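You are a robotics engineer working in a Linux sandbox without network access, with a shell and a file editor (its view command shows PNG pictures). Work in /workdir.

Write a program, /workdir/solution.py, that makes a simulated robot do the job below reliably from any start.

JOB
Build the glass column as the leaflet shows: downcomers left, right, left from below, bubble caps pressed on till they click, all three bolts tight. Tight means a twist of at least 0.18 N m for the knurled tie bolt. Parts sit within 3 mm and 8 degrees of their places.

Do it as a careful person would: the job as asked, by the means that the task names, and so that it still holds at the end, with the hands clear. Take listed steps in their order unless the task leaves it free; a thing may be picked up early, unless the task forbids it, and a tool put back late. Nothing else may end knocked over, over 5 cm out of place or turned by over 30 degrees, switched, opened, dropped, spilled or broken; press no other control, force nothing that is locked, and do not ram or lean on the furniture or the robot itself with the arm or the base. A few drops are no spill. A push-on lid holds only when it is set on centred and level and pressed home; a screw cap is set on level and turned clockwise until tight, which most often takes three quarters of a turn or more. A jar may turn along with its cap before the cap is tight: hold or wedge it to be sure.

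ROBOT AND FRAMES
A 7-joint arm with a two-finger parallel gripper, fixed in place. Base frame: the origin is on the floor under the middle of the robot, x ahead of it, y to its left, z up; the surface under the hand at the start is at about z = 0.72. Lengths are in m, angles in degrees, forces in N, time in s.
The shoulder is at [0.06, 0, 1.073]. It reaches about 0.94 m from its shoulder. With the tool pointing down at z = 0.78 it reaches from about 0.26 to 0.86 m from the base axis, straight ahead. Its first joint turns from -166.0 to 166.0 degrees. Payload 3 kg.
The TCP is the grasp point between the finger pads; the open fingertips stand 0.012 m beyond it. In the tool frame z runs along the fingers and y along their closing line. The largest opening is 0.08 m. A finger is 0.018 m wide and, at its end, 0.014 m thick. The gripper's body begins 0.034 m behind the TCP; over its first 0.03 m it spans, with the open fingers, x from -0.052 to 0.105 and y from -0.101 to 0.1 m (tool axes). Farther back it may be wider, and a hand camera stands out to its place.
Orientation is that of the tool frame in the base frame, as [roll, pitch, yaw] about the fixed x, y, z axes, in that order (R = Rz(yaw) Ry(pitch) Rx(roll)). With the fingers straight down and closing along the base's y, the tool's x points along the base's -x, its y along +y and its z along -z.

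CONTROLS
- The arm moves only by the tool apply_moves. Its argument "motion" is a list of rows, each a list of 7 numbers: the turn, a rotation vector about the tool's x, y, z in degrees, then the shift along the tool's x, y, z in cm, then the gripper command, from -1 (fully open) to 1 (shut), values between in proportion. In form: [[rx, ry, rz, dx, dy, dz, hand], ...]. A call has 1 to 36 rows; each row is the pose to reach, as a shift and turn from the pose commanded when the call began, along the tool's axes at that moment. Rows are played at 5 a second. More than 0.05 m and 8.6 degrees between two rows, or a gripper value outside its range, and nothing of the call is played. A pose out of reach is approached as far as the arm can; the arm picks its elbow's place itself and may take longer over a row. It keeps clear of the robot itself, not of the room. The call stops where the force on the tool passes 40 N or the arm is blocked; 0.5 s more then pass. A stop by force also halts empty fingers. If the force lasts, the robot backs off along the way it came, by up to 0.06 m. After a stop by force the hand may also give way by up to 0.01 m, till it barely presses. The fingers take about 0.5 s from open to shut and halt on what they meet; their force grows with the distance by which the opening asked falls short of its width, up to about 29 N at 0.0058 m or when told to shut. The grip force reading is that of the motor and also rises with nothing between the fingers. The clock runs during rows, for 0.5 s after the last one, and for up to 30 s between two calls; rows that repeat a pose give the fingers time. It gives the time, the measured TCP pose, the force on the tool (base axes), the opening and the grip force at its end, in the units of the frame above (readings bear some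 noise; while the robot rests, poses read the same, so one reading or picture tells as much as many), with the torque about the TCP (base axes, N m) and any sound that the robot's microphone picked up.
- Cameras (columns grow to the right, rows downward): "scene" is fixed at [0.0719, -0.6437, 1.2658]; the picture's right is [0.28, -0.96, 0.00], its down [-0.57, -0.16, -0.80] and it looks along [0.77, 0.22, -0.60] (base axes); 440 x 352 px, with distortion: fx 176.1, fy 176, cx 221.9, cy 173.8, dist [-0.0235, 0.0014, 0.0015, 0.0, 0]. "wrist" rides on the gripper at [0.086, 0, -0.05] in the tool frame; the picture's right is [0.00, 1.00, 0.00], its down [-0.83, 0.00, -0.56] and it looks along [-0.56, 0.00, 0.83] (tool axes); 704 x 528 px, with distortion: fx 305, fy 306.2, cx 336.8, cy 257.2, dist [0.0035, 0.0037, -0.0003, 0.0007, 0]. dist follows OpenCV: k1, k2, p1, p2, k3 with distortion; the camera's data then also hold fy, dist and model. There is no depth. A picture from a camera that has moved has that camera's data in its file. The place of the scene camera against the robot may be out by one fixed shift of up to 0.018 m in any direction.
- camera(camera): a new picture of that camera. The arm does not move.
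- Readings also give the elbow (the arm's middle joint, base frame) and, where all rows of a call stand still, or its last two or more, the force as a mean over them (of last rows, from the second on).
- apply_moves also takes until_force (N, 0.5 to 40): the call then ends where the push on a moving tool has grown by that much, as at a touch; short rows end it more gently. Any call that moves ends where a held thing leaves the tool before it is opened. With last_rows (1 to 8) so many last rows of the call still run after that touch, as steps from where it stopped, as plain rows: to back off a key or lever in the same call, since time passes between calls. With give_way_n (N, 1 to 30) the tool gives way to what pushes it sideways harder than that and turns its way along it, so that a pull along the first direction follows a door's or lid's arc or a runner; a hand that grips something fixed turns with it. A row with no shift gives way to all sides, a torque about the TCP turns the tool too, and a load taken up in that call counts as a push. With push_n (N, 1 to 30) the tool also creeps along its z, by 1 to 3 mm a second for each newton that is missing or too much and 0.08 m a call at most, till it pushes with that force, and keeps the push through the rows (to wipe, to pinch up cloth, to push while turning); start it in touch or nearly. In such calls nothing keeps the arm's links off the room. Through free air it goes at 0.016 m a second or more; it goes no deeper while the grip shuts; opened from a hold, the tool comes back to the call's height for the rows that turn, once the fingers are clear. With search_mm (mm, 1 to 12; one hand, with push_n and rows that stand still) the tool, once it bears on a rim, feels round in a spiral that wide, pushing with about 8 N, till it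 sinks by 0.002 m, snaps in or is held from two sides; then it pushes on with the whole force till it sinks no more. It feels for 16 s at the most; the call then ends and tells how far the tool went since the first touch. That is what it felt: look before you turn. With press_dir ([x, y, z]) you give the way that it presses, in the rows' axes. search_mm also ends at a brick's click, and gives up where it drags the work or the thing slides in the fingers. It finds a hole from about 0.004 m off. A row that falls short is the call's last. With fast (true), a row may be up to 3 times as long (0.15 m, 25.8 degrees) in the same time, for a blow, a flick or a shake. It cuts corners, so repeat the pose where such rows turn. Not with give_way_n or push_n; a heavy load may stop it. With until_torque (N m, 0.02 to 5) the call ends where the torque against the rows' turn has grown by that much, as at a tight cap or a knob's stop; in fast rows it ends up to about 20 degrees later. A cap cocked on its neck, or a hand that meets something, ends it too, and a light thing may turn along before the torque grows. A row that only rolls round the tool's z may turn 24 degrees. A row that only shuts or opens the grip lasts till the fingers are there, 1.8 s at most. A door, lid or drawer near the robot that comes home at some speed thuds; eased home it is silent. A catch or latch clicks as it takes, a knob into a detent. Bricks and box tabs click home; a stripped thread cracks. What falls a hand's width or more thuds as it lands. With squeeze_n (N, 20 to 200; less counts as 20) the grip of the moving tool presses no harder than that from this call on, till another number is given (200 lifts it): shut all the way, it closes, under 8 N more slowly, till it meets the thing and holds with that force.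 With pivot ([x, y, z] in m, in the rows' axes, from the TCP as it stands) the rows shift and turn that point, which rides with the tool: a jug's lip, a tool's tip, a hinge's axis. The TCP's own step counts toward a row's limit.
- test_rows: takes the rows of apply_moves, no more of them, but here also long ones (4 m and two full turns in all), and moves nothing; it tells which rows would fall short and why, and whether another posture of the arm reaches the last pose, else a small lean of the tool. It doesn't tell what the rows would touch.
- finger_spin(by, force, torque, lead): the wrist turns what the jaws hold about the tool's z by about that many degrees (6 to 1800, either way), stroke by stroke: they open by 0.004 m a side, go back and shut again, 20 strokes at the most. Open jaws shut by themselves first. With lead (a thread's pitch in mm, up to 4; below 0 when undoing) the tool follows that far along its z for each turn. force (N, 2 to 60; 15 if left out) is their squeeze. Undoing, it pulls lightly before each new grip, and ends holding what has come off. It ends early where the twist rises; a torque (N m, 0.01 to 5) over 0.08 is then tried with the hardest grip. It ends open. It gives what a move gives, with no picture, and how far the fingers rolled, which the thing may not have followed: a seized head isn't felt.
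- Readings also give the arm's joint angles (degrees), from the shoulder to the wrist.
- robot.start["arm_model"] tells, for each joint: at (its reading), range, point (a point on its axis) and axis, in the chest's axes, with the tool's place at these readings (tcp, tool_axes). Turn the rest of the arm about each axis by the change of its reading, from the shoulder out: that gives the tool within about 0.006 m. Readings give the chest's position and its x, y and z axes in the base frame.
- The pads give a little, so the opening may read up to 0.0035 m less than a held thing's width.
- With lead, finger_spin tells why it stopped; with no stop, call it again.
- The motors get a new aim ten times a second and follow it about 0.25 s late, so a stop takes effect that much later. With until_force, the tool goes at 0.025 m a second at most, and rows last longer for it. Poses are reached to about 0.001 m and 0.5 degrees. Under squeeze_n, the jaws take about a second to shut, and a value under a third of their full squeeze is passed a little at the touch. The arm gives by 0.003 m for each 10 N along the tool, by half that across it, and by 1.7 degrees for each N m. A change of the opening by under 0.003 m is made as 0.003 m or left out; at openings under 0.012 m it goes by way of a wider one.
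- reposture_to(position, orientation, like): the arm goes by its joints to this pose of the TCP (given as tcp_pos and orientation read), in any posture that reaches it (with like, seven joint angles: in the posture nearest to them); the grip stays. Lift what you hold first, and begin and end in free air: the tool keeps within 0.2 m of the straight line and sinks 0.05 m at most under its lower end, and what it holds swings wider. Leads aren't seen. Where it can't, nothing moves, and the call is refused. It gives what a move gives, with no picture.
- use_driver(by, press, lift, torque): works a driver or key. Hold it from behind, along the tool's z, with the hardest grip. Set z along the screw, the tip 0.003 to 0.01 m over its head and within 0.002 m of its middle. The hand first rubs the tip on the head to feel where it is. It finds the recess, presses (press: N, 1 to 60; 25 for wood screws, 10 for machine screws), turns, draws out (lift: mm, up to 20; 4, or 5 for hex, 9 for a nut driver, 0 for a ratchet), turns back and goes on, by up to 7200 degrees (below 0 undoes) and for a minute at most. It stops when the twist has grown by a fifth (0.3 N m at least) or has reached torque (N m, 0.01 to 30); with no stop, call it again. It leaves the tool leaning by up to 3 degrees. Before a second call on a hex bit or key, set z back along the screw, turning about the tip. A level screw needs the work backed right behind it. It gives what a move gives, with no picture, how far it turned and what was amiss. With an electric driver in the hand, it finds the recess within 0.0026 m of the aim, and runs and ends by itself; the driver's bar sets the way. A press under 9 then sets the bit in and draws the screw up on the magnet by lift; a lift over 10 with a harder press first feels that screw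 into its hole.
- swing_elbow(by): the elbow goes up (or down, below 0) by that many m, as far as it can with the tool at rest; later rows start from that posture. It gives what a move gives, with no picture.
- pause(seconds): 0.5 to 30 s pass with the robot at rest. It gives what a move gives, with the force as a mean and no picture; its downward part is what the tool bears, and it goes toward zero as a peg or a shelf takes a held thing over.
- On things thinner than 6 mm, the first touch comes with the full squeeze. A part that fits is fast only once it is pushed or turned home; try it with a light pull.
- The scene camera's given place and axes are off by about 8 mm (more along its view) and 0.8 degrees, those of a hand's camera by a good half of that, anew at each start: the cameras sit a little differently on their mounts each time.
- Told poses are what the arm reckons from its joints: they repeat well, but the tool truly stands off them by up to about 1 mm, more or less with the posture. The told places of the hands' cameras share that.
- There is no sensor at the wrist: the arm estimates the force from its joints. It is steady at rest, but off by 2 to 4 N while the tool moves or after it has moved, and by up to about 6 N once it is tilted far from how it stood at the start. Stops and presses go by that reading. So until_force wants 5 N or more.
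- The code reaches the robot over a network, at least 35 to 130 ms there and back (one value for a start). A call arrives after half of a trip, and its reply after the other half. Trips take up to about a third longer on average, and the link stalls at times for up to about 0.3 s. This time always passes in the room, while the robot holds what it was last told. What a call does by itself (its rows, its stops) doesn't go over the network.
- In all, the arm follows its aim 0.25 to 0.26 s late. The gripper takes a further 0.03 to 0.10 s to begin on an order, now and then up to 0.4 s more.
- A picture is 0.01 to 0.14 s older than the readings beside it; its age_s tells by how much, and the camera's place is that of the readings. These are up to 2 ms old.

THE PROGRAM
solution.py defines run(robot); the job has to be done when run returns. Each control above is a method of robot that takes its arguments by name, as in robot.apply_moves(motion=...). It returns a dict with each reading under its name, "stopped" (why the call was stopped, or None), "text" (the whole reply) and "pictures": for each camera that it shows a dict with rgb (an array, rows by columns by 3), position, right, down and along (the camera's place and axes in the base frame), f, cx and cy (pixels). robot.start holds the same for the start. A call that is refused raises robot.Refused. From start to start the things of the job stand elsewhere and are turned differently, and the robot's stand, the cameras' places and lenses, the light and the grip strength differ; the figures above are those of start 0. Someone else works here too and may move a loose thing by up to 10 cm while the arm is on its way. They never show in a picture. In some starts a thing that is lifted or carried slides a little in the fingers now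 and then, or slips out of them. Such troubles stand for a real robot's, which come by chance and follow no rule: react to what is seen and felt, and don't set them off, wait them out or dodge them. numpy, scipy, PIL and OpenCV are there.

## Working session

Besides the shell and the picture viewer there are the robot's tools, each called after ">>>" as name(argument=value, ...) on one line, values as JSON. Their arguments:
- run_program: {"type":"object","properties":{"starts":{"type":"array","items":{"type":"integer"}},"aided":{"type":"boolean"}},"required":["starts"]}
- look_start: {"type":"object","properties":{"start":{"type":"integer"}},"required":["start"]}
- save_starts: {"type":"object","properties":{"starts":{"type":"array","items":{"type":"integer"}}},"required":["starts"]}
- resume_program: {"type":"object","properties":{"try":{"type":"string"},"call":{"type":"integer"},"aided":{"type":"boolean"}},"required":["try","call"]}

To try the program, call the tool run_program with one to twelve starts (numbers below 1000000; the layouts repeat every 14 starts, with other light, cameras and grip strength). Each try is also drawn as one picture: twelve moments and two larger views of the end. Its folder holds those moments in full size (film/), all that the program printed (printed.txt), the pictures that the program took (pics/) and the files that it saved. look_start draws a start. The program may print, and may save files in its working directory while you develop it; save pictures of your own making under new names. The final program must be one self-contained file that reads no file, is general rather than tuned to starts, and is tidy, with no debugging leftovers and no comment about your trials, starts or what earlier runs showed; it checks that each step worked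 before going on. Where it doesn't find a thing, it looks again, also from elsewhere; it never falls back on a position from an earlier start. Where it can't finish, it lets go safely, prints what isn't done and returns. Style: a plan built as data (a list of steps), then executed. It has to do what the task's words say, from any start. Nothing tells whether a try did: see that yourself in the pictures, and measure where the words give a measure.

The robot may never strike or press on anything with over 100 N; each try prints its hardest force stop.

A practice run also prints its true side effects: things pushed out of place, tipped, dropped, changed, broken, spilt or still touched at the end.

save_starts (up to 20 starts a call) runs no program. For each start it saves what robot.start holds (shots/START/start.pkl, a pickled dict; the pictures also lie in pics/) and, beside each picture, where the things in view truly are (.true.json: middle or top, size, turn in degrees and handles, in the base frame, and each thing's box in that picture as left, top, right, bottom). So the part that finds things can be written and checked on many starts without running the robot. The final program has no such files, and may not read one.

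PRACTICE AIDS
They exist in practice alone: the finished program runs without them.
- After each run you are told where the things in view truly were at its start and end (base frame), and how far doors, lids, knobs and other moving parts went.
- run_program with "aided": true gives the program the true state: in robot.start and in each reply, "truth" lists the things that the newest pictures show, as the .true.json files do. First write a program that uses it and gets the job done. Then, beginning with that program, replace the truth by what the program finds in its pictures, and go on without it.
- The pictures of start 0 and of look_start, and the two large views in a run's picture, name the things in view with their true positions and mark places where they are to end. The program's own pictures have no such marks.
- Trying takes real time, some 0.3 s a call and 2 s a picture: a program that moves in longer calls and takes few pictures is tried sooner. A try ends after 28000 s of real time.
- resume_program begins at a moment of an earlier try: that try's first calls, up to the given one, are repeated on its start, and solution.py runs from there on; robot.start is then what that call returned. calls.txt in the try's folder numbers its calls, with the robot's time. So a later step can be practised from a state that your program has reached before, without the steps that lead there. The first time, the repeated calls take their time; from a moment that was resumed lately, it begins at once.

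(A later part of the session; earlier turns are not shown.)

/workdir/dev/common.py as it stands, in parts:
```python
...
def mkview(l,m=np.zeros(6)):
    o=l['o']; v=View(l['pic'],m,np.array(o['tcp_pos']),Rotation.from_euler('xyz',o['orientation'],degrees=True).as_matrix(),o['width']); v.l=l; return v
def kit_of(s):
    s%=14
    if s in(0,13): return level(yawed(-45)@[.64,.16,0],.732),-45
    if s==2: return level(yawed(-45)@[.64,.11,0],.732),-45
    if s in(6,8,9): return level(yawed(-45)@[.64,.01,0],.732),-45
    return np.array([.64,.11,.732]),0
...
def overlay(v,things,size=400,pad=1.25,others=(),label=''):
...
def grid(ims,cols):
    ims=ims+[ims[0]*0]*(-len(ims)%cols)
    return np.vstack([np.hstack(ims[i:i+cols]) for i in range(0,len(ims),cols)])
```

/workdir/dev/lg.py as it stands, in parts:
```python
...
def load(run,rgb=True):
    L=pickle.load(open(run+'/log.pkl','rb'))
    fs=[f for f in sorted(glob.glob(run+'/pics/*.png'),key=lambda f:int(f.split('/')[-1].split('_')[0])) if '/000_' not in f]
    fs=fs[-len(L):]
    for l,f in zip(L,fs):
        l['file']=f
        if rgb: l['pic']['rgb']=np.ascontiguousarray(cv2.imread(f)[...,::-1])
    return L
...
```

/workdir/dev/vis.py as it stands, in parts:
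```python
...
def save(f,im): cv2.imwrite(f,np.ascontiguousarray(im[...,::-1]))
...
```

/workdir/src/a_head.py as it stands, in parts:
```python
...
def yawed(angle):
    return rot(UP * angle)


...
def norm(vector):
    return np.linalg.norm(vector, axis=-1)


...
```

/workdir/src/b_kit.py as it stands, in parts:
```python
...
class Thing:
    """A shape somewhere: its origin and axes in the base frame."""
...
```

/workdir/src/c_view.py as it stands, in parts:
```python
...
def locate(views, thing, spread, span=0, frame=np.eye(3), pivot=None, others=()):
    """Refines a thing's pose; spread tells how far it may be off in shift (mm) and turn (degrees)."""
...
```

```bash
cd /workdir && cat src/a_head.py src/b_kit.py src/c_view.py
```

```text
"""Builds the bubble plate column with a fixed arm, a two-finger hand and its wrist camera."""
from dataclasses import dataclass, field, replace

import cv2
import numpy as np
from scipy.spatial.transform import Rotation

UP = np.array([0.0, 0.0, 1.0])
MM = 0.001


class Trouble(Exception):
    """A step did not work."""


def rot(vector):
    return Rotation.from_rotvec(vector, degrees=True).as_matrix()


def rotvec(matrix):
    return Rotation.from_matrix(matrix).as_rotvec(degrees=True)


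def yawed(angle):
    return rot(UP * angle)


def toward(angle):
    return np.array([np.cos(np.radians(angle)), np.sin(np.radians(angle)), 0.0])


def bearing(vector):
    return float(np.degrees(np.arctan2(vector[1], vector[0])))


def wrap(angle, period=360.0):
    return (angle + period / 2) % period - period / 2


def norm(vector):
    return np.linalg.norm(vector, axis=-1)


def unit(vector):
    return vector / np.maximum(norm(vector), 1e-12)[..., None]


def level(point, z=0.0):
    return np.array([point[0], point[1], z])


def angle_between(a, b):
    return float(np.degrees(np.arccos(np.clip(unit(a) @ unit(b), -1, 1))))


# ---------------------------------------------------------------- the kit

ANY, DARK, LIGHT, WARM, COOL = range(5)  # how the inside of an edge differs from its outside


@dataclass(eq=False)
class Shape:
    """A part of the kit in mm, z up from its lowest point as it stands."""
    name: str
    drums: list                                 # solid: (inner radius, outer radius, from z, to z)
    rings: list = field(default_factory=list)   # round edges: (radius, z, cue[, x, y])
    sides: list = field(default_factory=list)   # flanks of cylinders: (radius, from z, to z, cue)
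    lines: list = field(default_factory=list)   # straight edges, anticlockwise: (from, to, cue)
    clear: bool = False                         # its own body hides none of its edges

    @property
    def height(self):
        return max(drum[3] for drum in self.drums) * MM

    @property
    def radius(self):
        return max(drum[1] for drum in self.drums) * MM


@dataclass(eq=False)
class Thing:
    """A shape somewhere: its origin and axes in the base frame."""
    shape: Shape
    at: np.ndarray
    axes: np.ndarray = field(default_factory=lambda: np.eye(3))
    score: float = 0.0

    def point(self, x=0.0, y=0.0, z=0.0):
        return self.at + self.axes @ [x, y, z]

    @property
    def top(self):
        return self.point(z=self.shape.height)

    @property
    def middle(self):
        return self.point(z=self.shape.height / 2)

    @property
    def tilt(self):
        return angle_between(self.axes[:, 2], UP)

    @property
    def yaw(self):
        return bearing(self.axes[:, 0])


BOLT_CIRCLE = 0.052
BOLT_ANGLES = (0, 120, 240)
DOWNCOMER_OFFSET = 0.018
STEEL = [(-70, -85, 16), (80, -85, 16), (80, 85, 16), (-70, 85, 16)]
LOBES = [toward(angle) * BOLT_CIRCLE / MM for angle in BOLT_ANGLES]

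FOOT = Shape("foot", drums=[(0, 35, 16, 20), (24.5, 27, 20, 25)],
             rings=[(35, 20, WARM), (35, 16, WARM)],
             lines=[(STEEL[k - 1], STEEL[k], ANY) for k in range(4)])
GLASS = Shape("glass", drums=[(27.5, 30.3, 0, 34)], clear=True,
              rings=[(30.3, 34, LIGHT), (27.5, 34, DARK), (30.3, 0, LIGHT), (27.5, 0, DARK)])
PLATE = Shape("plate", drums=[(24.5, 27, 0, 11), (24.5, 25.5, 11, 13), (0, 30, 5, 8), (0, 6, 8, 20.5), (0, 4.5, 20.5, 22)],
              rings=[(30, 8, WARM), (30, 5, WARM), (27, 8, COOL), (24.5, 8, WARM), (24.5, 13, WARM), (4.5, 22, DARK)])
DOWNCOMER = Shape("downcomer", drums=[(0, 4, 0, 16), (0, 6, 16, 32)],
                  rings=[(6, 32, ANY), (2.8, 32, DARK)], sides=[(6, 17, 31, WARM)])
CAP = Shape("cap", drums=[(0, 10, 0, 16), (0, 6, 16, 18)],
            rings=[(10, 16, WARM), (10, 0, WARM)], sides=[(10, 1, 15, WARM)])
FLANGE = Shape("flange", drums=[(0, 27, 0, 5), (0, 38, 5, 13), (10.5, 13.5, 13, 36)],
               rings=[(13.5, 36, ANY), (10.5, 36, ANY)] + [(5, 13, ANY, x, y) for x, y, _ in LOBES],
               lines=[(LOBES[k - 1] + 12 * toward(120 * k - 60) + UP * z, LOBES[k] + 12 * toward(120 * k - 60) + UP * z, WARM)
                      for k in range(3) for z in (5, 13)])
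BOLT = Shape("bolt", drums=[(0, 3, 0, 166), (0, 13, 166, 178)],
             rings=[(13, 178, DARK), (13, 166, DARK)], sides=[(13, 167, 177, DARK), (3, 48, 160, ANY)])
THERMOMETER = Shape("thermometer", drums=[(0, 10, 0, 24), (0, 21, 24, 38)],
                    rings=[(19.5, 38, LIGHT), (21, 24, ANY)], sides=[(21, 25, 37, ANY)])


# ---------------------------------------------------------------- pictures

def finger_boxes(opening):
    """The fingers as boxes (low corner, high corner) in the tool frame."""
    half = opening / 2
    steps = [(0.009, half, half + 0.0155, -0.007, 0.012),
             (0.010, half + 0.007, half + 0.021, -0.018, -0.007),
             (0.011, half + 0.008, half + 0.027, -0.034, -0.018)]
    return ([[(-x, y0, z0), (x, y1, z1)] for x, y0, y1, z0, z1 in steps]
            + [[(-x, -y1, z0), (x, -y0, z1)] for x, y0, y1, z0, z1 in steps])


def corners(boxes):
    pick = np.array([[i, j, k] for i in (0, 1) for j in (0, 1) for k in (0, 1)])
    return np.array(boxes)[:, pick, np.arange(3)]


class View:
    """A picture of the wrist camera. Its mount is a shift (mm) and a turn (degrees) off the told pose."""

    def __init__(self, picture, mount, tcp, tool, opening):
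        self.picture, self.tcp, self.tool, self.opening = picture, tcp, tool, opening
        self.rgb = cv2.GaussianBlur(np.asarray(picture["rgb"], np.float32), (0, 0), 0.7)
        left, _, right = np.linalg.svd(np.array([picture["right"], picture["down"], picture["along"]]).T)
        self.told = np.array(picture["position"], float), left @ right
        self.mount(mount)
        self.mask_hand()

    def mount(self, mount):
        self.eye = self.told[0] + self.told[1] @ mount[:3] * MM
        self.axes = self.told[1] @ rot(mount[3:])

    def mask_hand(self):
        self.free = np.zeros(self.rgb.shape[:2], np.uint8)
        self.free[5:-5, 5:-5] = 1
        for box in corners(finger_boxes(self.opening) + [[(-0.02, -0.1, -0.05), (0.02, 0.1, -0.034)]]):
            outline = cv2.convexHull(self.project(self.tcp + box @ self.tool.T).astype(np.int32))
            cv2.fillConvexPoly(self.free, outline, 0)
            cv2.polylines(self.free, [outline], True, 0, 5)

    def project(self, points):
        """Pixel coordinates of base-frame points; what is behind the lens falls outside the picture."""
        picture, local = self.picture, (points - self.eye) @ self.axes
        depth = np.maximum(local[..., 2], 1e-6)
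        x, y = np.clip(local[..., 0] / depth, -4, 4), np.clip(local[..., 1] / depth, -4, 4)
        k1, k2, p1, p2, k3 = picture.get("dist", (0, 0, 0, 0, 0))
        r = x * x + y * y
        gain = 1 + r * (k1 + r * (k2 + r * k3))
        column = picture["f"] * (x * gain + 2 * p1 * x * y + p2 * (r + 2 * x * x)) + picture["cx"]
        row = picture.get("fy", picture["f"]) * (y * gain + p1 * (r + 2 * y * y) + 2 * p2 * x * y) + picture["cy"]
        return np.stack([column, row], -1) - 0.5

    @staticmethod
    def read(image, pixels, method=cv2.INTER_LINEAR):
        flat = pixels.reshape(-1, 2).astype(np.float32)
        padded = np.resize(flat, (len(flat) // 1024 + 1, 1024, 2))
        values = cv2.remap(image, padded, None, method).reshape(-1, *image.shape[2:])
        return values[:len(flat)].reshape(*pixels.shape[:-1], *image.shape[2:])

    def colour(self, points):
        return self.read(self.rgb, self.project(points))

    def shows(self, points):
        return self.read(self.free, self.project(points), cv2.INTER_NEAREST) > 0


def warmth(rgb):
    return (rgb[..., 0] - rgb[..., 2]) / (rgb.mean(-1) + 10)


def inside(shape, points, margin=0.15):
    """Which points (mm, in the shape's frame) lie in its body."""
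    radius, z = np.hypot(points[..., 0], points[..., 1]), points[..., 2]
    return np.any([(radius > (inner + margin if inner else -1)) & (radius < outer - margin)
                   & (z > low - 0.01) & (z < high - 0.01) for inner, outer, low, high in shape.drums], 0)


def outline(thing, view, others=()):
    """The edges of a thing that a view shows: points (m, its own frame), tangents, outward directions, cues."""
    shape, eye = thing.shape, (view.eye - thing.at) @ thing.axes / MM
    edges = []
    for radius, z, cue, *centre in shape.rings:
        out = np.array([toward(a) for a in np.linspace(0, 360, int(16 + 2 * radius), endpoint=False)])
        edges.append((out * radius + [*(centre or (0, 0)), z], np.cross(UP, out), out, cue))
    for radius, low, high, cue in shape.sides:
        if norm(eye[:2]) > 2 * radius:
            for sign in (-1, 1):
                out = toward(bearing(eye) + sign * np.degrees(np.arccos(radius / norm(eye[:2]))))
                edges.append((out * radius + np.linspace(UP * low, UP * high, int(5 + (high - low) / 5)), UP, out, cue))
    for start, end, cue in shape.lines:
        along = unit(np.subtract(end, start))
        out = np.cross(along, UP)
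        if start[2] == max(line[0][2] for line in shape.lines) or (eye - start) @ out > 0:
            edges.append((np.linspace(start, end, 32)[1:-1], along, out, cue))
    points, tangents, outs = (np.vstack([np.broadcast_to(edge[k], edge[0].shape) for edge in edges]) for k in range(3))
    cues = np.concatenate([np.full(len(edge[0]), edge[3]) for edge in edges])
    rays = points[:, None] + unit(eye - points)[:, None] * np.geomspace(0.6, 70, 36)[:, None]
    seen = view.shows(thing.at + points * MM @ thing.axes.T)
    for other in (thing, *others):
        if not other.shape.clear and norm(other.middle - thing.middle) < 0.06 + thing.shape.height / 2:
            seen &= ~inside(other.shape, ((thing.at - other.at) / MM + rays @ thing.axes.T) @ other.axes).any(1)
    return points[seen] * MM, tangents[seen], outs[seen], cues[seen]


def edge_pixels(thing, view, points, tangents, outs):
    """Where edges fall in the picture, and their outward normals there."""
    pixels, ahead, beyond = (view.project(thing.at + (points + 1e-4 * step) @ thing.axes.T) for step in (0, tangents, outs))
    normals = unit(ahead - pixels)[:, ::-1] * [1, -1]
    return pixels, normals * np.where(((beyond - pixels) * normals).sum(1) < 0, -1, 1)[:, None]


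def edge_profiles(view, pixels, normals, cues, reach):
    """Along each normal, in half pixels: the strength of an edge there, and whether it is of the expected kind."""
    offsets = np.arange(-2 * np.ceil(reach) - 4, 2 * np.ceil(reach) + 5) / 2
    rgb = view.read(view.rgb, pixels[:, None] + offsets[:, None] * normals[:, None], cv2.INTER_CUBIC)
    strength = norm(rgb[:, 4:-2] - rgb[:, 2:-4])
    lighter = (rgb[:, 2:-4] - rgb[:, 4:-2]).sum(-1)
    warmer = warmth(rgb[:, :-6]) - warmth(rgb[:, 6:])
    fitting = np.choose(cues[:, None], [True, lighter < 0, lighter > 0, warmer > 0.07, warmer < -0.07])
    return offsets[3:-3], strength, fitting


def nearest_edges(view, pixels, normals, cues, reach):
    """How far along each normal the picture has the edge; nan where it has none."""
    offsets, strength, fitting = edge_profiles(view, pixels, normals, cues, reach)
    before, here, after = strength[:, :-2], strength[:, 1:-1], strength[:, 2:]
    peaks = (here >= after) & (here > before) & (here > 4) & fitting[:, 1:-1]
    merit = peaks * np.sqrt(here) * np.exp(-(offsets[1:-1] / reach) ** 2)
    best = np.arange(len(pixels)), merit.argmax(1)
    fraction = (before[best] - after[best]) / np.minimum(before[best] - 2 * here[best] + after[best], -1e-6) / 4
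    return np.where(merit[best] > 0, offsets[1:-1][best[1]] + fraction, np.nan)


def adjust(views, pose_of, spread, reaches=(3, 2, 2), start=None, others=()):
    """Fits the parameters of pose_of (prior: zero, give or take spread) to the edges in the views.

    Returns them and the thing, scored by the share of its edges that the pictures bear out.
    """
    spread = np.array(spread, float)
    values = np.zeros(len(spread)) if start is None else np.array(start, float)
    free, score = np.flatnonzero(spread), 0.0
    for reach in reaches:
        slopes, misses = [], []
        for view in views:
            thing = pose_of(values)
            points, tangents, outs, cues = outline(thing, view, others)
            if len(points) < 8:
                continue
            pixels, normals = edge_pixels(thing, view, points, tangents, outs)
            misses.append(nearest_edges(view, pixels, normals, cues, reach))
            columns = []
            for nudge in np.eye(len(values))[free] * 0.01:
                moved = pose_of(values + nudge)
                columns.append(((view.project(moved.at + points @ moved.axes.T) - pixels) * normals).sum(1) / 0.01)
            slopes.append(np.transpose(columns))
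        if not misses:
            break
        slopes, misses = np.vstack(slopes), np.concatenate(misses)
        found, misses, step = ~np.isnan(misses), np.nan_to_num(misses), np.zeros(len(free))
        for _ in range(8):
            weighted = slopes.T * found / (1 + ((misses - slopes @ step) / (reach / 4)) ** 2)
            step = np.linalg.solve(weighted @ slopes + np.diag(spread[free] ** -2),
                                   weighted @ misses - values[free] / spread[free] ** 2)
        values[free] += step
        score = float(np.mean(found & (abs(misses - slopes @ step) < 1.0)))
    return values, replace(pose_of(values), score=score)


def best_shift(views, thing, directions, span, others=()):
    """The shift (mm along two directions, up to span) at which a thing's edges match the pictures best."""
    steps = np.linspace(-span, span, 2 * int(np.clip(span * 2, 6, 25)) + 1)
    shifts = np.stack(np.meshgrid(steps, steps), -1).reshape(-1, 2)
    merit = np.zeros(len(shifts))
    for view in views:
        points, tangents, outs, cues = outline(thing, view, others)
        if len(points) < 8:
            continue
        pixels, normals = edge_pixels(thing, view, points, tangents, outs)
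        moved = view.project(thing.at + points @ thing.axes.T + (shifts * MM @ directions)[:, None])
        along = ((moved - pixels) * normals).sum(-1)
        offsets, strength, fitting = edge_profiles(view, pixels, normals, cues, abs(along).max() + 1)
        strength = (strength * fitting)[np.arange(len(points)), np.rint((along - offsets[0]) * 2).astype(int)]
        merit += (strength / (strength + 15)).sum(1)
    return shifts[np.argmax(merit - 1e-6 * norm(shifts))]


def displaced(thing, frame, pivot, change):
    """A thing shifted (mm) along and turned (degrees) about the axes of a frame at a pivot."""
    turn = rot(frame @ change[3:])
    return replace(thing, at=pivot + frame @ change[:3] * MM + turn @ (thing.at - pivot), axes=turn @ thing.axes)


def locate(views, thing, spread, span=0, frame=np.eye(3), pivot=None, others=()):
    """Refines a thing's pose; spread tells how far it may be off in shift (mm) and turn (degrees)."""
    pivot = thing.at if pivot is None else pivot
    start = np.zeros(6)
    if span:
        loosest = np.argsort(spread[:3])[1:]
        start[loosest] = best_shift(views, thing, frame.T[loosest], span, others)
    return adjust(views, lambda change: displaced(thing, frame, pivot, change), spread, start=start, others=others)[1]


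def calibrate(views, foot):
    """The camera's mount and the foot's pose that best explain several views of the foot."""
    def pose_of(values):
        for view in views:
            view.mount(values[:6])
        return displaced(foot, np.eye(3), foot.at, values[6:])

    values, foot = adjust(views, pose_of, [5, 5, 5, 0.6, 0.6, 0.6, 8, 8, 2, 0, 0, 3], (24, 18, 12, 8, 5, 3, 2, 2))
    return values[:6], foot
```

```bash
cd /workdir && cat dev/lib1.py dev/lg.py dev/common.py dev/t_cal.py dev/vis.py dev/pr.sh; cat solution.py | head -150
```

```text
import numpy as np, pickle, json
from scipy.spatial.transform import Rotation as Rot
np.set_printoptions(suppress=True,precision=4,linewidth=200)
DOWN=np.diag([-1.,1,-1]); UP=np.array([0,0,1.])
def Rz(a): return Rot.from_euler('z',a,degrees=True).as_matrix()
def Ry(a): return Rot.from_euler('y',a,degrees=True).as_matrix()
def Rx(a): return Rot.from_euler('x',a,degrees=True).as_matrix()
def att(h,l=0): return Rz(h)@Ry(-l)@DOWN
KNOWN={'stopped','text','time_s','tcp_pos','orientation','wrist_force','moment','width','finger_force','joint angles','elbow','chest position','chest axes','pictures','truth',"joints allow a turn about the tool's z of",'mean force','arm_model','stops so far'}
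class Arm:
    def __init__(s,robot):
        s.r=robot; s.log=[]; s.take(robot.start if 'tcp_pos' in robot.start else robot.pause(seconds=.5)); s.g=1 if s.o['finger_force']>5 else 1-s.o['width']/.04; s.g=max(-1,s.g); s.cp,s.cR=s.p.copy(),s.R.copy()
    def take(s,o,say=None):
        s.o=o; s.p=np.array(o['tcp_pos']); s.R=Rot.from_euler('xyz',o['orientation'],degrees=True).as_matrix()
        if say: print(' ',say,s.p,o['orientation'],'F',o['wrist_force'],'M',o['moment'],'w',o['width'],o['finger_force'],o['stopped'],o['time_s'],{k:v for k,v in o.items() if k not in KNOWN})
        return o
    def rows(s,p,R,g,step=.04,turn=8,hold=0):
        d=s.cR.T@(p-s.cp); w=Rot.from_matrix(s.cR.T@R).as_rotvec(degrees=True)
        n=int(max(1,np.ceil(np.linalg.norm(d)/step),np.ceil(np.linalg.norm(w)/turn)))
        r=[[*(w*k/n),*(d*100*k/n),g] for k in range(1,n+1)]
        return [list(map(float,x)) for x in r+[r[-1]]*hold]
    def go(s,p=None,R=None,w=None,step=.04,turn=8,hold=0,say=None,**kw):
        p=s.cp if p is None else np.array(p,float); R=s.cR if R is None else R
        if w is not None: s.g=1-w/.04
        o=s.take(s.r.apply_moves(motion=s.rows(p,R,s.g,step,turn,hold),**kw),say)
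        k=1 if o['stopped'] or 'push_n' in kw else .3 if np.linalg.norm(p-s.cp)>.003 else 0
        s.cp=p+k*(s.p-p); s.cR=R@Rot.from_rotvec(k*Rot.from_matrix(R.T@s.R).as_rotvec()).as_matrix()
        return o
    def fine(s,p,R,w=None): s.go(p,R,w,hold=1)
    def pic(s,name,cam='wrist'):
        o=s.r.camera(camera=cam); p={k:v for k,v in o['pictures'][cam].items() if k!='rgb'}
        s.log.append(dict(name=name,cam=cam,pic=p,truth=o.get('truth'),o={k:v for k,v in s.o.items() if k!='pictures'}))
        pickle.dump(s.log,open('log.pkl','wb')); s.truth=o.get('truth'); return o
    def near(s,name,p):
        c=[t for t in s.truth or [] if name in t['name']]
        return min(c,key=lambda t:np.linalg.norm(np.array(t['centre'])-p)) if c else None
import pickle,glob,sys,cv2,numpy as np
def load(run,rgb=True):
    L=pickle.load(open(run+'/log.pkl','rb'))
    fs=[f for f in sorted(glob.glob(run+'/pics/*.png'),key=lambda f:int(f.split('/')[-1].split('_')[0])) if '/000_' not in f]
    fs=fs[-len(L):]
    for l,f in zip(L,fs):
        l['file']=f
        if rgb: l['pic']['rgb']=np.ascontiguousarray(cv2.imread(f)[...,::-1])
    return L
if __name__=='__main__':
    print(' '.join(l['file'] for l in load(sys.argv[1],0) if any(k in l['name'] for k in sys.argv[2:])))
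import glob,pickle,os,sys,json
import numpy as np
for f in sorted(glob.glob('/workdir/src/[a-y]_*.py')): exec(compile(open(f).read(),f,'exec'))
from lg import load
from vis import save
np.set_printoptions(suppress=True,precision=2,linewidth=200)
def mkview(l,m=np.zeros(6)):
    o=l['o']; v=View(l['pic'],m,np.array(o['tcp_pos']),Rotation.from_euler('xyz',o['orientation'],degrees=True).as_matrix(),o['width']); v.l=l; return v
def kit_of(s):
    s%=14
    if s in(0,13): return level(yawed(-45)@[.64,.16,0],.732),-45
    if s==2: return level(yawed(-45)@[.64,.11,0],.732),-45
    if s in(6,8,9): return level(yawed(-45)@[.64,.01,0],.732),-45
    return np.array([.64,.11,.732]),0
def startno(r): return int(r.rstrip('/').split('start')[-1])
def overlay(v,things,size=400,pad=1.25,others=(),label=''):
    uv=[];cu=[]
    for t in things:
        P,T,O,C=outline(t,v,others); uv.append(v.project(t.at+P@t.axes.T)); cu.append(C)
    uv=np.vstack(uv); cu=np.concatenate(cu)
    if len(uv)==0: return np.zeros((size,size,3),np.uint8)
    c=(uv.min(0)+uv.max(0))/2; h=max(22,(uv.max(0)-uv.min(0)).max()/2*pad); s=size/2/h
    M=np.array([[-s,0,size/2+s*c[0]],[0,-s,size/2+s*c[1]]])
    im=cv2.warpAffine(v.picture['rgb'],M,(size,size),flags=cv2.INTER_CUBIC)
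    for p,k in zip(uv@M[:,:2].T+M[:,2],cu): cv2.circle(im,(int(p[0]*16),int(p[1]*16)),20,[(0,255,0),(0,80,255),(255,255,0),(255,0,0),(0,255,255)][k],-1,cv2.LINE_AA,4)
    cv2.putText(im,label,(3,14),0,.45,(255,0,255)); return im
def grid(ims,cols):
    ims=ims+[ims[0]*0]*(-len(ims)%cols)
    return np.vstack([np.hstack(ims[i:i+cols]) for i in range(0,len(ims),cols)])
from common import *
import time
C={}
for r in sorted(glob.glob('../runs/011_*'))+['../runs/004_start7']:
    s=startno(r); O,yaw=kit_of(s)
    if s==7: L=[dict(o=o,pic=c['pictures']['wrist']) for o,c in (pickle.load(open(f'{r}/c{k}.pkl','rb')) for k in (1,2,8,10,4,9,5))]
    else: L=[l for l in load(r) if l['name']=='calib']
    V=[mkview(l) for l in L]; t=time.time()
    for sub in (range(7),(0,1,2,4,5)):
        m,f=calibrate([V[i] for i in sub],Thing(FOOT,O+[.004,-.003,0],yawed(yaw+1)))
        V[0].mount(m); tc=(V[0].tcp-V[0].eye)@V[0].axes
        print(s,m,'tcp',tc*1000,'foot',(f.at-O)*1000,'%.2f'%(f.yaw-yaw),'%.2f'%f.score,'%.1fs'%(time.time()-t))
        C.setdefault(s,(m,f.at,f.yaw))
pickle.dump(C,open('cal.pkl','wb'))
import numpy as np, cv2, pickle
from scipy.spatial.transform import Rotation as Rot
def camof(p):
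    R=np.array([p['right'],p['down'],p['along']]).T
    u,_,v=np.linalg.svd(R); return np.array(p['position'],float),u@v
def proj(p,X,pose=None):
    c,R=pose or camof(p)
    q=(np.asarray(X)-c)@R; x,y=q[...,0]/q[...,2],q[...,1]/q[...,2]
    k1,k2,p1,p2,k3=p['dist']; r=x*x+y*y; g=1+r*(k1+r*(k2+r*k3))
    return np.stack([p['f']*(x*g+2*p1*x*y+p2*(r+2*x*x))+p['cx'],p['fy']*(y*g+p1*(r+2*y*y)+2*p2*x*y)+p['cy']],-1)
def rect(p,o,ex,ey,xr,yr,res,pose=None,grid=None):
    xs=np.arange(xr[0],xr[1],res); ys=np.arange(yr[0],yr[1],res)
    X=np.array(o)+xs[None,:,None]*np.array(ex)+ys[:,None,None]*np.array(ey)
    uv=proj(p,X,pose).astype(np.float32)
    im=cv2.remap(p['rgb'],uv[...,0],uv[...,1],cv2.INTER_CUBIC)
    if grid:
        ov=im.copy()
        for g in np.arange(np.ceil(xr[0]/grid)*grid,xr[1],grid):
            i=int(round((g-xr[0])/res)); cv2.line(ov,(i,0),(i,9999),(255,0,0),1); cv2.putText(im,'%d'%round(g*1000),(i+1,10),0,.33,(255,255,0))
        for g in np.arange(np.ceil(yr[0]/grid)*grid,yr[1],grid):
            i=int(round((g-yr[0])/res)); cv2.line(ov,(0,i),(9999,i),(255,0,0),1); cv2.putText(im,'%d'%round(g*1000),(1,i-1),0,.33,(255,255,0))
        im=cv2.addWeighted(im,.7,ov,.3,0)
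    return im
def save(f,im): cv2.imwrite(f,np.ascontiguousarray(im[...,::-1]))
def toolof(o): return np.array(o['tcp_pos']),Rot.from_euler('xyz',o['orientation'],degrees=True).as_matrix()
sed -e "s/'stops so far': '[^']*'//; s/'stopped in row [0-9]*': \"[^\"]*\"//; s/: the force on the tool changed by as much as was asked; the commanded pose now lies on the row's line, as far along as the tool got//; s/stopped in row/STOP/; /^\.\.\.\./d; s/, /,/g; s/'//g; s/ None//; s/{,*}//" $1/printed.txt | cut -c1-${2:-420}
import numpy as np, pickle, json
from scipy.spatial.transform import Rotation as Rot
np.set_printoptions(suppress=True,precision=4,linewidth=200)
DOWN=np.diag([-1.,1,-1]); UP=np.array([0,0,1.])
def Rz(a): return Rot.from_euler('z',a,degrees=True).as_matrix()
def Ry(a): return Rot.from_euler('y',a,degrees=True).as_matrix()
def Rx(a): return Rot.from_euler('x',a,degrees=True).as_matrix()
def att(h,l=0): return Rz(h)@Ry(-l)@DOWN
KNOWN={'stopped','text','time_s','tcp_pos','orientation','wrist_force','moment','width','finger_force','joint angles','elbow','chest position','chest axes','pictures','truth',"joints allow a turn about the tool's z of",'mean force','arm_model','stops so far'}
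class Arm:
    def __init__(s,robot):
        s.r=robot; s.log=[]; s.take(robot.start if 'tcp_pos' in robot.start else robot.pause(seconds=.5)); s.g=1 if s.o['finger_force']>5 else 1-s.o['width']/.04; s.g=max(-1,s.g); s.cp,s.cR=s.p.copy(),s.R.copy()
    def take(s,o,say=None):
        s.o=o; s.p=np.array(o['tcp_pos']); s.R=Rot.from_euler('xyz',o['orientation'],degrees=True).as_matrix()
        if say: print(' ',say,s.p,o['orientation'],'F',o['wrist_force'],'M',o['moment'],'w',o['width'],o['finger_force'],o['stopped'],o['time_s'],{k:v for k,v in o.items() if k not in KNOWN})
        return o
    def rows(s,p,R,g,step=.04,turn=8,hold=0):
        d=s.cR.T@(p-s.cp); w=Rot.from_matrix(s.cR.T@R).as_rotvec(degrees=True)
        n=int(max(1,np.ceil(np.linalg.norm(d)/step),np.ceil(np.linalg.norm(w)/turn)))
        r=[[*(w*k/n),*(d*100*k/n),g] for k in range(1,n+1)]
        return [list(map(float,x)) for x in r+[r[-1]]*hold]
    def go(s,p=None,R=None,w=None,step=.04,turn=8,hold=0,say=None,**kw):
        p=s.cp if p is None else np.array(p,float); R=s.cR if R is None else R
        if w is not None: s.g=1-w/.04
        o=s.take(s.r.apply_moves(motion=s.rows(p,R,s.g,step,turn,hold),**kw),say)
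        k=1 if o['stopped'] or 'push_n' in kw else .3 if np.linalg.norm(p-s.cp)>.003 else 0
        s.cp=p+k*(s.p-p); s.cR=R@Rot.from_rotvec(k*Rot.from_matrix(R.T@s.R).as_rotvec()).as_matrix()
        return o
    def fine(s,p,R,w=None): s.go(p,R,w,hold=1)
    def pic(s,name,cam='wrist'):
        o=s.r.camera(camera=cam); p={k:v for k,v in o['pictures'][cam].items() if k!='rgb'}
        s.log.append(dict(name=name,cam=cam,pic=p,truth=o.get('truth'),o={k:v for k,v in s.o.items() if k!='pictures'}))
        pickle.dump(s.log,open('log.pkl','wb')); s.truth=o.get('truth'); return o
    def near(s,name,p):
        c=[t for t in s.truth or [] if name in t['name']]
        return min(c,key=lambda t:np.linalg.norm(np.array(t['centre'])-p)) if c else None
def run(robot):
    a=Arm(robot)
    T=robot.start['truth']
    fl=[t for t in T if 'flange' in t['name']][0]; yaw=fl['yaw']+90; K=Rz(yaw)
    O=np.array([*fl['centre'][:2],0])-K@[.008,-.345,0]
    def view(name,u,v,z,h,l):
        a.go(O+K@[u,v,z],att(yaw+h,l),hold=1); a.pic(name)
    a.go(O+K@[-.1,0,1.05],att(yaw,0))
    for v in (.36,.18,0,-.15,-.3): view('survey',-.04,v,.96,0,-15)
    view('calib',-.02,0,.93,0,0)
    view('calib',.02,0,.83,0,0)
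    view('calib',0,-.02,.83,-90,0)
    view('calib',-.03,0,.85,0,15)
    view('calib',0,.02,.83,90,0)
    view('calib',0,.02,.83,90,-25)
    view('calib',-.02,0,.83,170,0)
```

View /workdir/start0/pics/000_wrist.png

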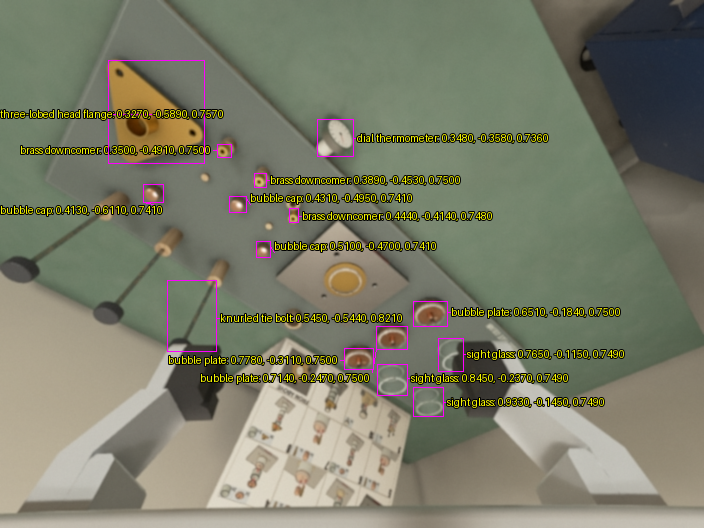

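```bash
cd /workdir/dev && python mont.py /tmp/m.png 2 1 $(python lg.py ../runs/011_start0 survey) ; cat mont.py; cat ../tab.py; python ../tab.py 0 1 2 3 4 5 6 7 8 9 10 11 12 13 2>&1 | head -5; nproc; free -g | head -2
```

```text
import sys,glob
from PIL import Image, ImageDraw
out=sys.argv[1]; cols=int(sys.argv[2]); sc=float(sys.argv[3]); fs=sys.argv[4:]
w,h=int(704*sc),int(528*sc)
W=Image.new('RGB',(w*cols,h*((len(fs)+cols-1)//cols)))
for i,f in enumerate(fs):
    im=Image.open(f).convert('RGB')
    if 'wrist' in f: im=im.rotate(180)
    im=im.resize((w,h),Image.LANCZOS); ImageDraw.Draw(im).text((3,3),f.split('/')[-1],fill=(255,255,0))
    W.paste(im,(w*(i%cols),h*(i//cols)))
W.save(out)
import json,pickle,numpy as np
import sys
for s in sys.argv[1:]:
    d=pickle.load(open(f'shots/{s}/start.pkl','rb'))
    th={}
    for c in('wrist','scene'):
        for t in json.load(open(f'shots/{s}/pics/000_{c}.true.json'))['things']:
            th[(t['name'],tuple(t['centre']))]=t
    print('== start',s,d['tcp_pos'],d['orientation'],d['chest position'],d['pictures']['scene']['position'], d['pictures']['wrist']['f'], d['pictures']['wrist']['rgb'].shape)
    for k in sorted(th):
        t=th[k]; c=t['centre']
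        print('  ',t['name'][:22].ljust(22),c,'r=%.3f'%np.hypot(c[0]-.06,c[1]),t['yaw'],t['tilt'],{a:b for a,b in t.items() if a not in('name','centre','yaw','tilt','box','size','foot_top_z')})
Traceback (most recent call last):
  File "/workdir/dev/../tab.py", line 4, in <module>
    d=pickle.load(open(f'shots/{s}/start.pkl','rb'))
                  ~~~~^^^^^^^^^^^^^^^^^^^^^^^^^^^^^
FileNotFoundError: [Errno 2] No such file or directory: 'shots/0/start.pkl'
2
               total        used        free      shared  buff/cache   available
Mem:               3           0           3           0           0           3
```

View /tmp/m.png

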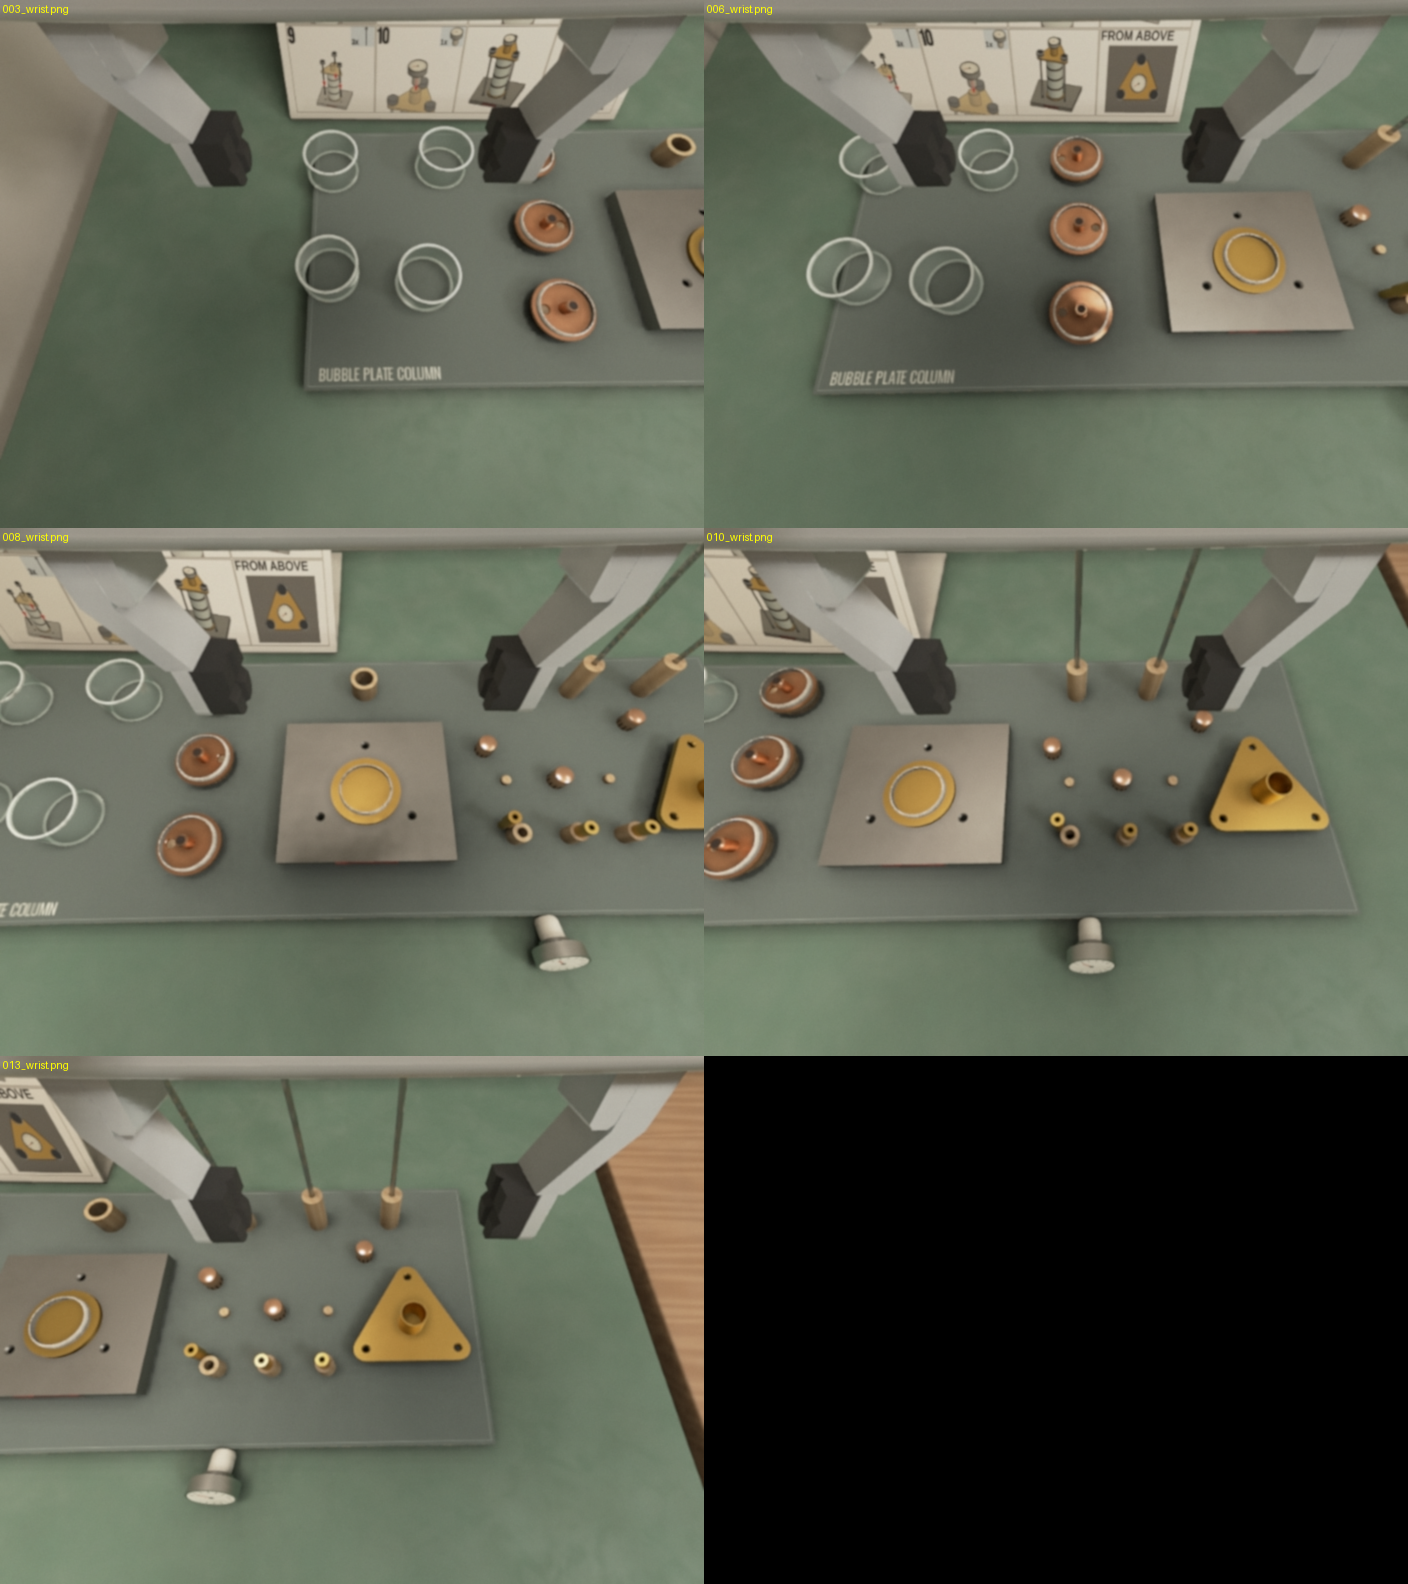

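```bash
cd /workdir && cat > dev/layouts.py <<'E'
from common import *
def truth_of(s):
    th={}
    for c in('wrist','scene'):
        for t in json.load(open(f'/workdir/shots/{s%14}/pics/000_{c}.true.json'))['things']: th[(t['name'],tuple(t['centre']))]=t
    for r in glob.glob(f'/workdir/runs/011_start{s%14}'):
        for l in load(r,0):
            for t in l['truth'] or []: th[(t['name'],tuple(t['centre']))]=t
    return [th[k] for k in sorted(th)]
if __name__=='__main__':
  for s in range(14):
    O,yaw=kit_of(s); out={}
    for t in truth_of(s):
        c=(np.array(t['centre'])-O)@yawed(yaw)*1000
        n=t['name'].split()[-1]
        if n in('plate','bolt','flange'): out.setdefault(n,[]).append(''); continue
        out.setdefault(n,[]).append('(%d,%d%s)'%(round(c[0]),round(c[1]),' t%d y%d'%(t['tilt'],t['yaw']-yaw) if t['tilt']>2 or n=='thermometer' else ''))
    print(s,' '.join(k[:4]+(''.join(v) or str(len(v))) for k,v in out.items()))
E
cd dev && python layouts.py
```

```text
0 down(-45,-260)(-45,-205)(-33,-139) cap(84,-300)(15,-205)(53,-132) plat3 ther(-141,-167 t65 y205) bolt3 glas(-18,300)(-7,396)(125,270)(122,397) flan1
1 down(-45,-260)(-45,-205)(-45,-150) cap(0,-204)(98,-287)(109,-121) plat3 foot(5,0) boar(30,0) leaf(298,289) ther(172,-67 t0 y-88) bolt3 glas(0,314)(14,417)(125,270)(129,385) flan1
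2 down(-45,-260)(-45,-205)(-45,-150) cap(15,-260)(15,-205)(15,-150) plat3 ther(-50,256 t0 y-6) bolt1 glas(25,270)(-20,380)(144,273)(146,383) flan1
3 down(-45,-260)(-45,-150)(-41,-191 t5 y13) cap(-11,-143)(15,-260)(15,-205) plat3 foot(5,0) leaf(305,280) ther(69,-225 t0 y-138) bolt3 glas(-16,297)(34,408)(125,270)(150,385) flan1
4 down(-45,-260)(-45,-205)(-27,-110) cap(15,-260)(15,-205)(67,-121) plat3 foot(5,0) boar(30,0) leaf(305,280) ther(-110,-81 t0 y16) bolt3 glas(-1,368)(45,274)(102,408)(125,270) flan1
5 down(-45,-260)(-45,-205)(-45,-150) cap(-13,-202)(15,-260)(76,-118) plat3 foot(5,0) boar(30,0) leaf(305,277) ther(164,-51 t0 y-67) bolt3 glas(-29,255)(42,375)(125,270)(156,362) flan1
6 down(-45,-260)(-45,-205)(-45,-150) cap(-1,-250)(15,-205)(73,-124) plat3 ther(147,-84 t0 y72) bolt2 glas(-5,263)(0,387)(143,265)(125,365) flan1
7 down(-45,-260)(-45,-205)(-45,-150) cap(-14,-165)(15,-260)(15,-205) plat3 ther(162,2 t6 y-3) bolt1 glas(-9,380)(34,276)(113,408)(136,263) flan1
8 down(-45,-260)(-45,-205)(-45,-150) cap(-9,-247)(15,-205)(10,-134) plat3 ther(127,33 t0 y92) bolt1 glas(-14,265)(5,377)(125,270)(125,365) flan1
9 down(-45,-260)(-45,-205)(-28,-107) cap(15,-260)(15,-205)(15,-150) plat3 foot(5,0) leaf(305,280) ther(174,-11 t0 y201) bolt3 glas(25,270)(125,270)(6,408)(162,421 t18 y80) flan1
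10 down(-45,-260)(-45,-205)(-45,-150) cap(15,-260)(15,-205)(107,-117) plat3 ther(166,54 t0 y-47) bolt1 glas(-21,361)(7,251)(125,270)(149,391) flan1
11 down(-45,-260)(-45,-205)(-45,-150) cap(-3,-125)(15,-260)(15,-205) plat3 foot(5,0) leaf(306,275) ther(-140,-172 t65 y95) bolt3 glas(18,416)(44,254)(142,401)(156,257) flan1
12 down(-45,-260)(-45,-205)(-45,-150) cap(-17,-116)(15,-205)(32,-259) plat3 ther(-112,-237 t0 y-59) bolt1 glas(25,270)(40,348)(125,270)(125,365) flan1
13 down(-45,-260)(-45,-205)(-45,-150) cap(15,-260)(15,-205)(4,-138) plat3 ther(146,-97 t0 y89) bolt1 glas(-2,274)(-23,384)(125,270)(125,365) flan1
```

```bash
cd /workdir/dev && python - <<'E'
from common import *
L=load('../runs/008_start7',0)
print([(i,l['name']) for i,l in enumerate(L)])
print(L[3]['truth'][0])
L=load('../runs/010_start7',0)
print([(i,l['name']) for i,l in enumerate(L)])
E
ls ../runs/008_start7 ../runs/003_start7 ../runs/006_start12
```

```text
[(0, 'glass hover'), (1, 'glass held'), (2, 'glass over'), (3, 'glass down'), (4, 'glass placed'), (5, 'plate hover'), (6, 'plate held'), (7, 'plate over'), (8, 'plate down'), (9, 'plate placed'), (10, 'downcomer hover'), (11, 'downcomer held'), (12, 'downcomer over'), (13, 'downcomer down'), (14, 'downcomer placed'), (15, 'cap hover'), (16, 'cap held'), (17, 'cap over'), (18, 'cap down'), (19, 'cap down'), (20, 'cap placed'), (21, 'glass hover'), (22, 'glass held'), (23, 'glass over'), (24, 'glass down'), (25, 'glass placed'), (26, 'plate hover'), (27, 'plate held'), (28, 'plate over'), (29, 'plate down'), (30, 'plate placed'), (31, 'downcomer hover'), (32, 'downcomer held'), (33, 'downcomer over'), (34, 'downcomer down'), (35, 'downcomer placed'), (36, 'cap hover'), (37, 'cap held'), (38, 'cap over'), (39, 'cap down'), (40, 'cap down'), (41, 'cap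 placed'), (42, 'glass hover'), (43, 'glass held'), (44, 'glass over'), (45, 'glass down'), (46, 'glass placed'), (47, 'plate hover'), (48, 'plate held'), (49, 'plate over'), (50, 'plate down'), (51, 'plate placed'), (52, 'downcomer hover'), (53, 'downcomer held'), (54, 'downcomer over'), (55, 'downcomer down'), (56, 'downcomer placed'), (57, 'cap hover'), (58, 'cap held'), (59, 'cap over'), (60, 'cap down'), (61, 'cap down'), (62, 'cap placed'), (63, 'far'), (64, 'far'), (65, 'far'), (66, 'glass hover'), (67, 'glass held'), (68, 'glass over'), (69, 'glass down'), (70, 'glass placed'), (71, 'flange hover'), (72, 'flange held'), (73, 'flange over'), (74, 'flange down'), (75, 'flange placed'), (76, 'bolt hover'), (77, 'bolt held'), (78, 'bolt over'), (79, 'bolt down'), (80, 'spun'), (81, 'spun'), (82, 'spun'), (83, 'bolt placed'), (84, 'bolt hover'), (85, 'bolt held'), (86, 'bolt over'), (87, 'bolt down'), (88, 'spun'), (89, 'spun'), (90, 'spun'), (91, 'bolt placed'), (92, 'bolt hover'), (93, 'bolt held'), (94, 'bolt over'), (95, 'bolt down'), (96, 'spun'), (97, 'spun'), (98, 'spun'), (99, 'bolt placed'), (100, 'thermo hover'), (101, 'thermo held'), (102, 'thermo over'), (103, 'thermo down'), (104, 'thermo placed')]
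{'name': 'sight glass', 'centre': [0.753, 0.518, 0.749], 'size': [0.061, 0.061, 0.034], 'yaw': 17.0, 'tilt': 0, 'foot_top_z': [0.732, 0.766]}
[(0, 'bolt placed'), (1, 'bolt placed'), (2, 'bolt run'), (3, 'bolt run'), (4, 'bolt run'), (5, 'bolt round'), (6, 'bolt round'), (7, 'bolt round'), (8, 'bolt round'), (9, 'bolt round'), (10, 'bolt round'), (11, 'bolt round'), (12, 'bolt round'), (13, 'bolt round'), (14, 'bolt round'), (15, 'bolt round'), (16, 'bolt round'), (17, 'bolt round'), (18, 'bolt round'), (19, 'bolt round'), (20, 'bolt round'), (21, 'bolt round'), (22, 'bolt round'), (23, 'bolt round'), (24, 'bolt round'), (25, 'bolt round'), (26, 'bolt round'), (27, 'bolt round'), (28, 'bolt round'), (29, 'bolt round'), (30, 'bolt round'), (31, 'bolt round'), (32, 'bolt round'), (33, 'bolt round'), (34, 'bolt round'), (35, 'bolt round'), (36, 'bolt round'), (37, 'bolt round'), (38, 'bolt round'), (39, 'bolt round'), (40, 'bolt round'), (41, 'bolt round'), (42, 'bolt round'), (43, 'bolt round'), (44, 'bolt round'), (45, 'bolt round'), (46, 'bolt round')]
../runs/003_start7:
1.pkl
10.pkl
11.pkl
12.pkl
13.pkl
14.pkl
2.pkl
3.pkl
4.pkl
5.pkl
6.pkl
7.pkl
8.pkl
9.pkl
calls.txt
film
film.png
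pics
printed.txt
solution.py

../runs/006_start12:
calls.txt
film
film.png
log.pkl
pics
printed.txt
solution.py

../runs/008_start7:
calls.txt
film
film.png
log.pkl
pics
printed.txt
solution.py
```

```bash
cd /workdir/dev && cat > t_shape.py <<'E'
from common import *
m,fa,fy=pickle.load(open('cal.pkl','rb'))[7]
L=load('../runs/008_start7')
SH=dict(glass=GLASS,plate=PLATE,downcomer=DOWNCOMER,cap=CAP,flange=FLANGE,bolt=BOLT,thermo=THERMOMETER)
def thing_of(t,sh):
    c=np.array(t['centre']); c[2]=t['foot_top_z'][0]
    if sh is FLANGE: c[0]-=.013
    return Thing(sh,c)
ims=[]
for i in map(int,sys.argv[1:]):
    l=L[i]; v=mkview(l,m); n=l['name'].split()[0]
    c=[t for t in l['truth'] if n in t['name']]
    t=min(c,key=lambda t:norm((np.array(t['centre'])-v.tcp)[:2]))
    t0=thing_of(t,SH[n]); t1=locate([v],t0,[3,3,.5,0,0,1 if n=='flange' else 0],span=4)
    print(l['name'],(t1.at-t0.at)*1000,'%.2f'%t1.score, (t1.at-v.tcp)*1000)
    ims.append(overlay(v,[t1],size=480,label=l['name'],pad=1.35 if n not in('downcomer',) else 2.2))
save('/tmp/o.png',grid(ims,3))
E
python t_shape.py 0 1 5 6 10 11 15 16 71
```

```text
glass hover [ 0.33  2.5  -0.41] 0.80 [  0.33   2.1  -65.11]
glass held [ 0.88  3.25 -0.98] 0.36 [  0.08   3.35 -25.88]
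plate hover [-0.19  1.03  0.48] 0.79 [ -0.59   0.63 -66.12]
plate held [0.12 0.79 0.6 ] 0.67 [ -0.38  -0.11 -25.9 ]
downcomer hover [-0.16  0.99  0.18] 1.00 [  0.44   1.09 -74.72]
downcomer held [0.01 1.18 0.19] 1.00 [  0.01   0.98 -35.01]
cap hover [-0.54  1.47 -0.39] 0.67 [ -1.04   1.97 -59.49]
cap held [-0.5   1.95  0.37] 0.75 [ -0.4    1.65 -18.63]
flange hover [-0.88  0.8  -1.35] 0.52 [ -0.08   0.6  -72.05]
```

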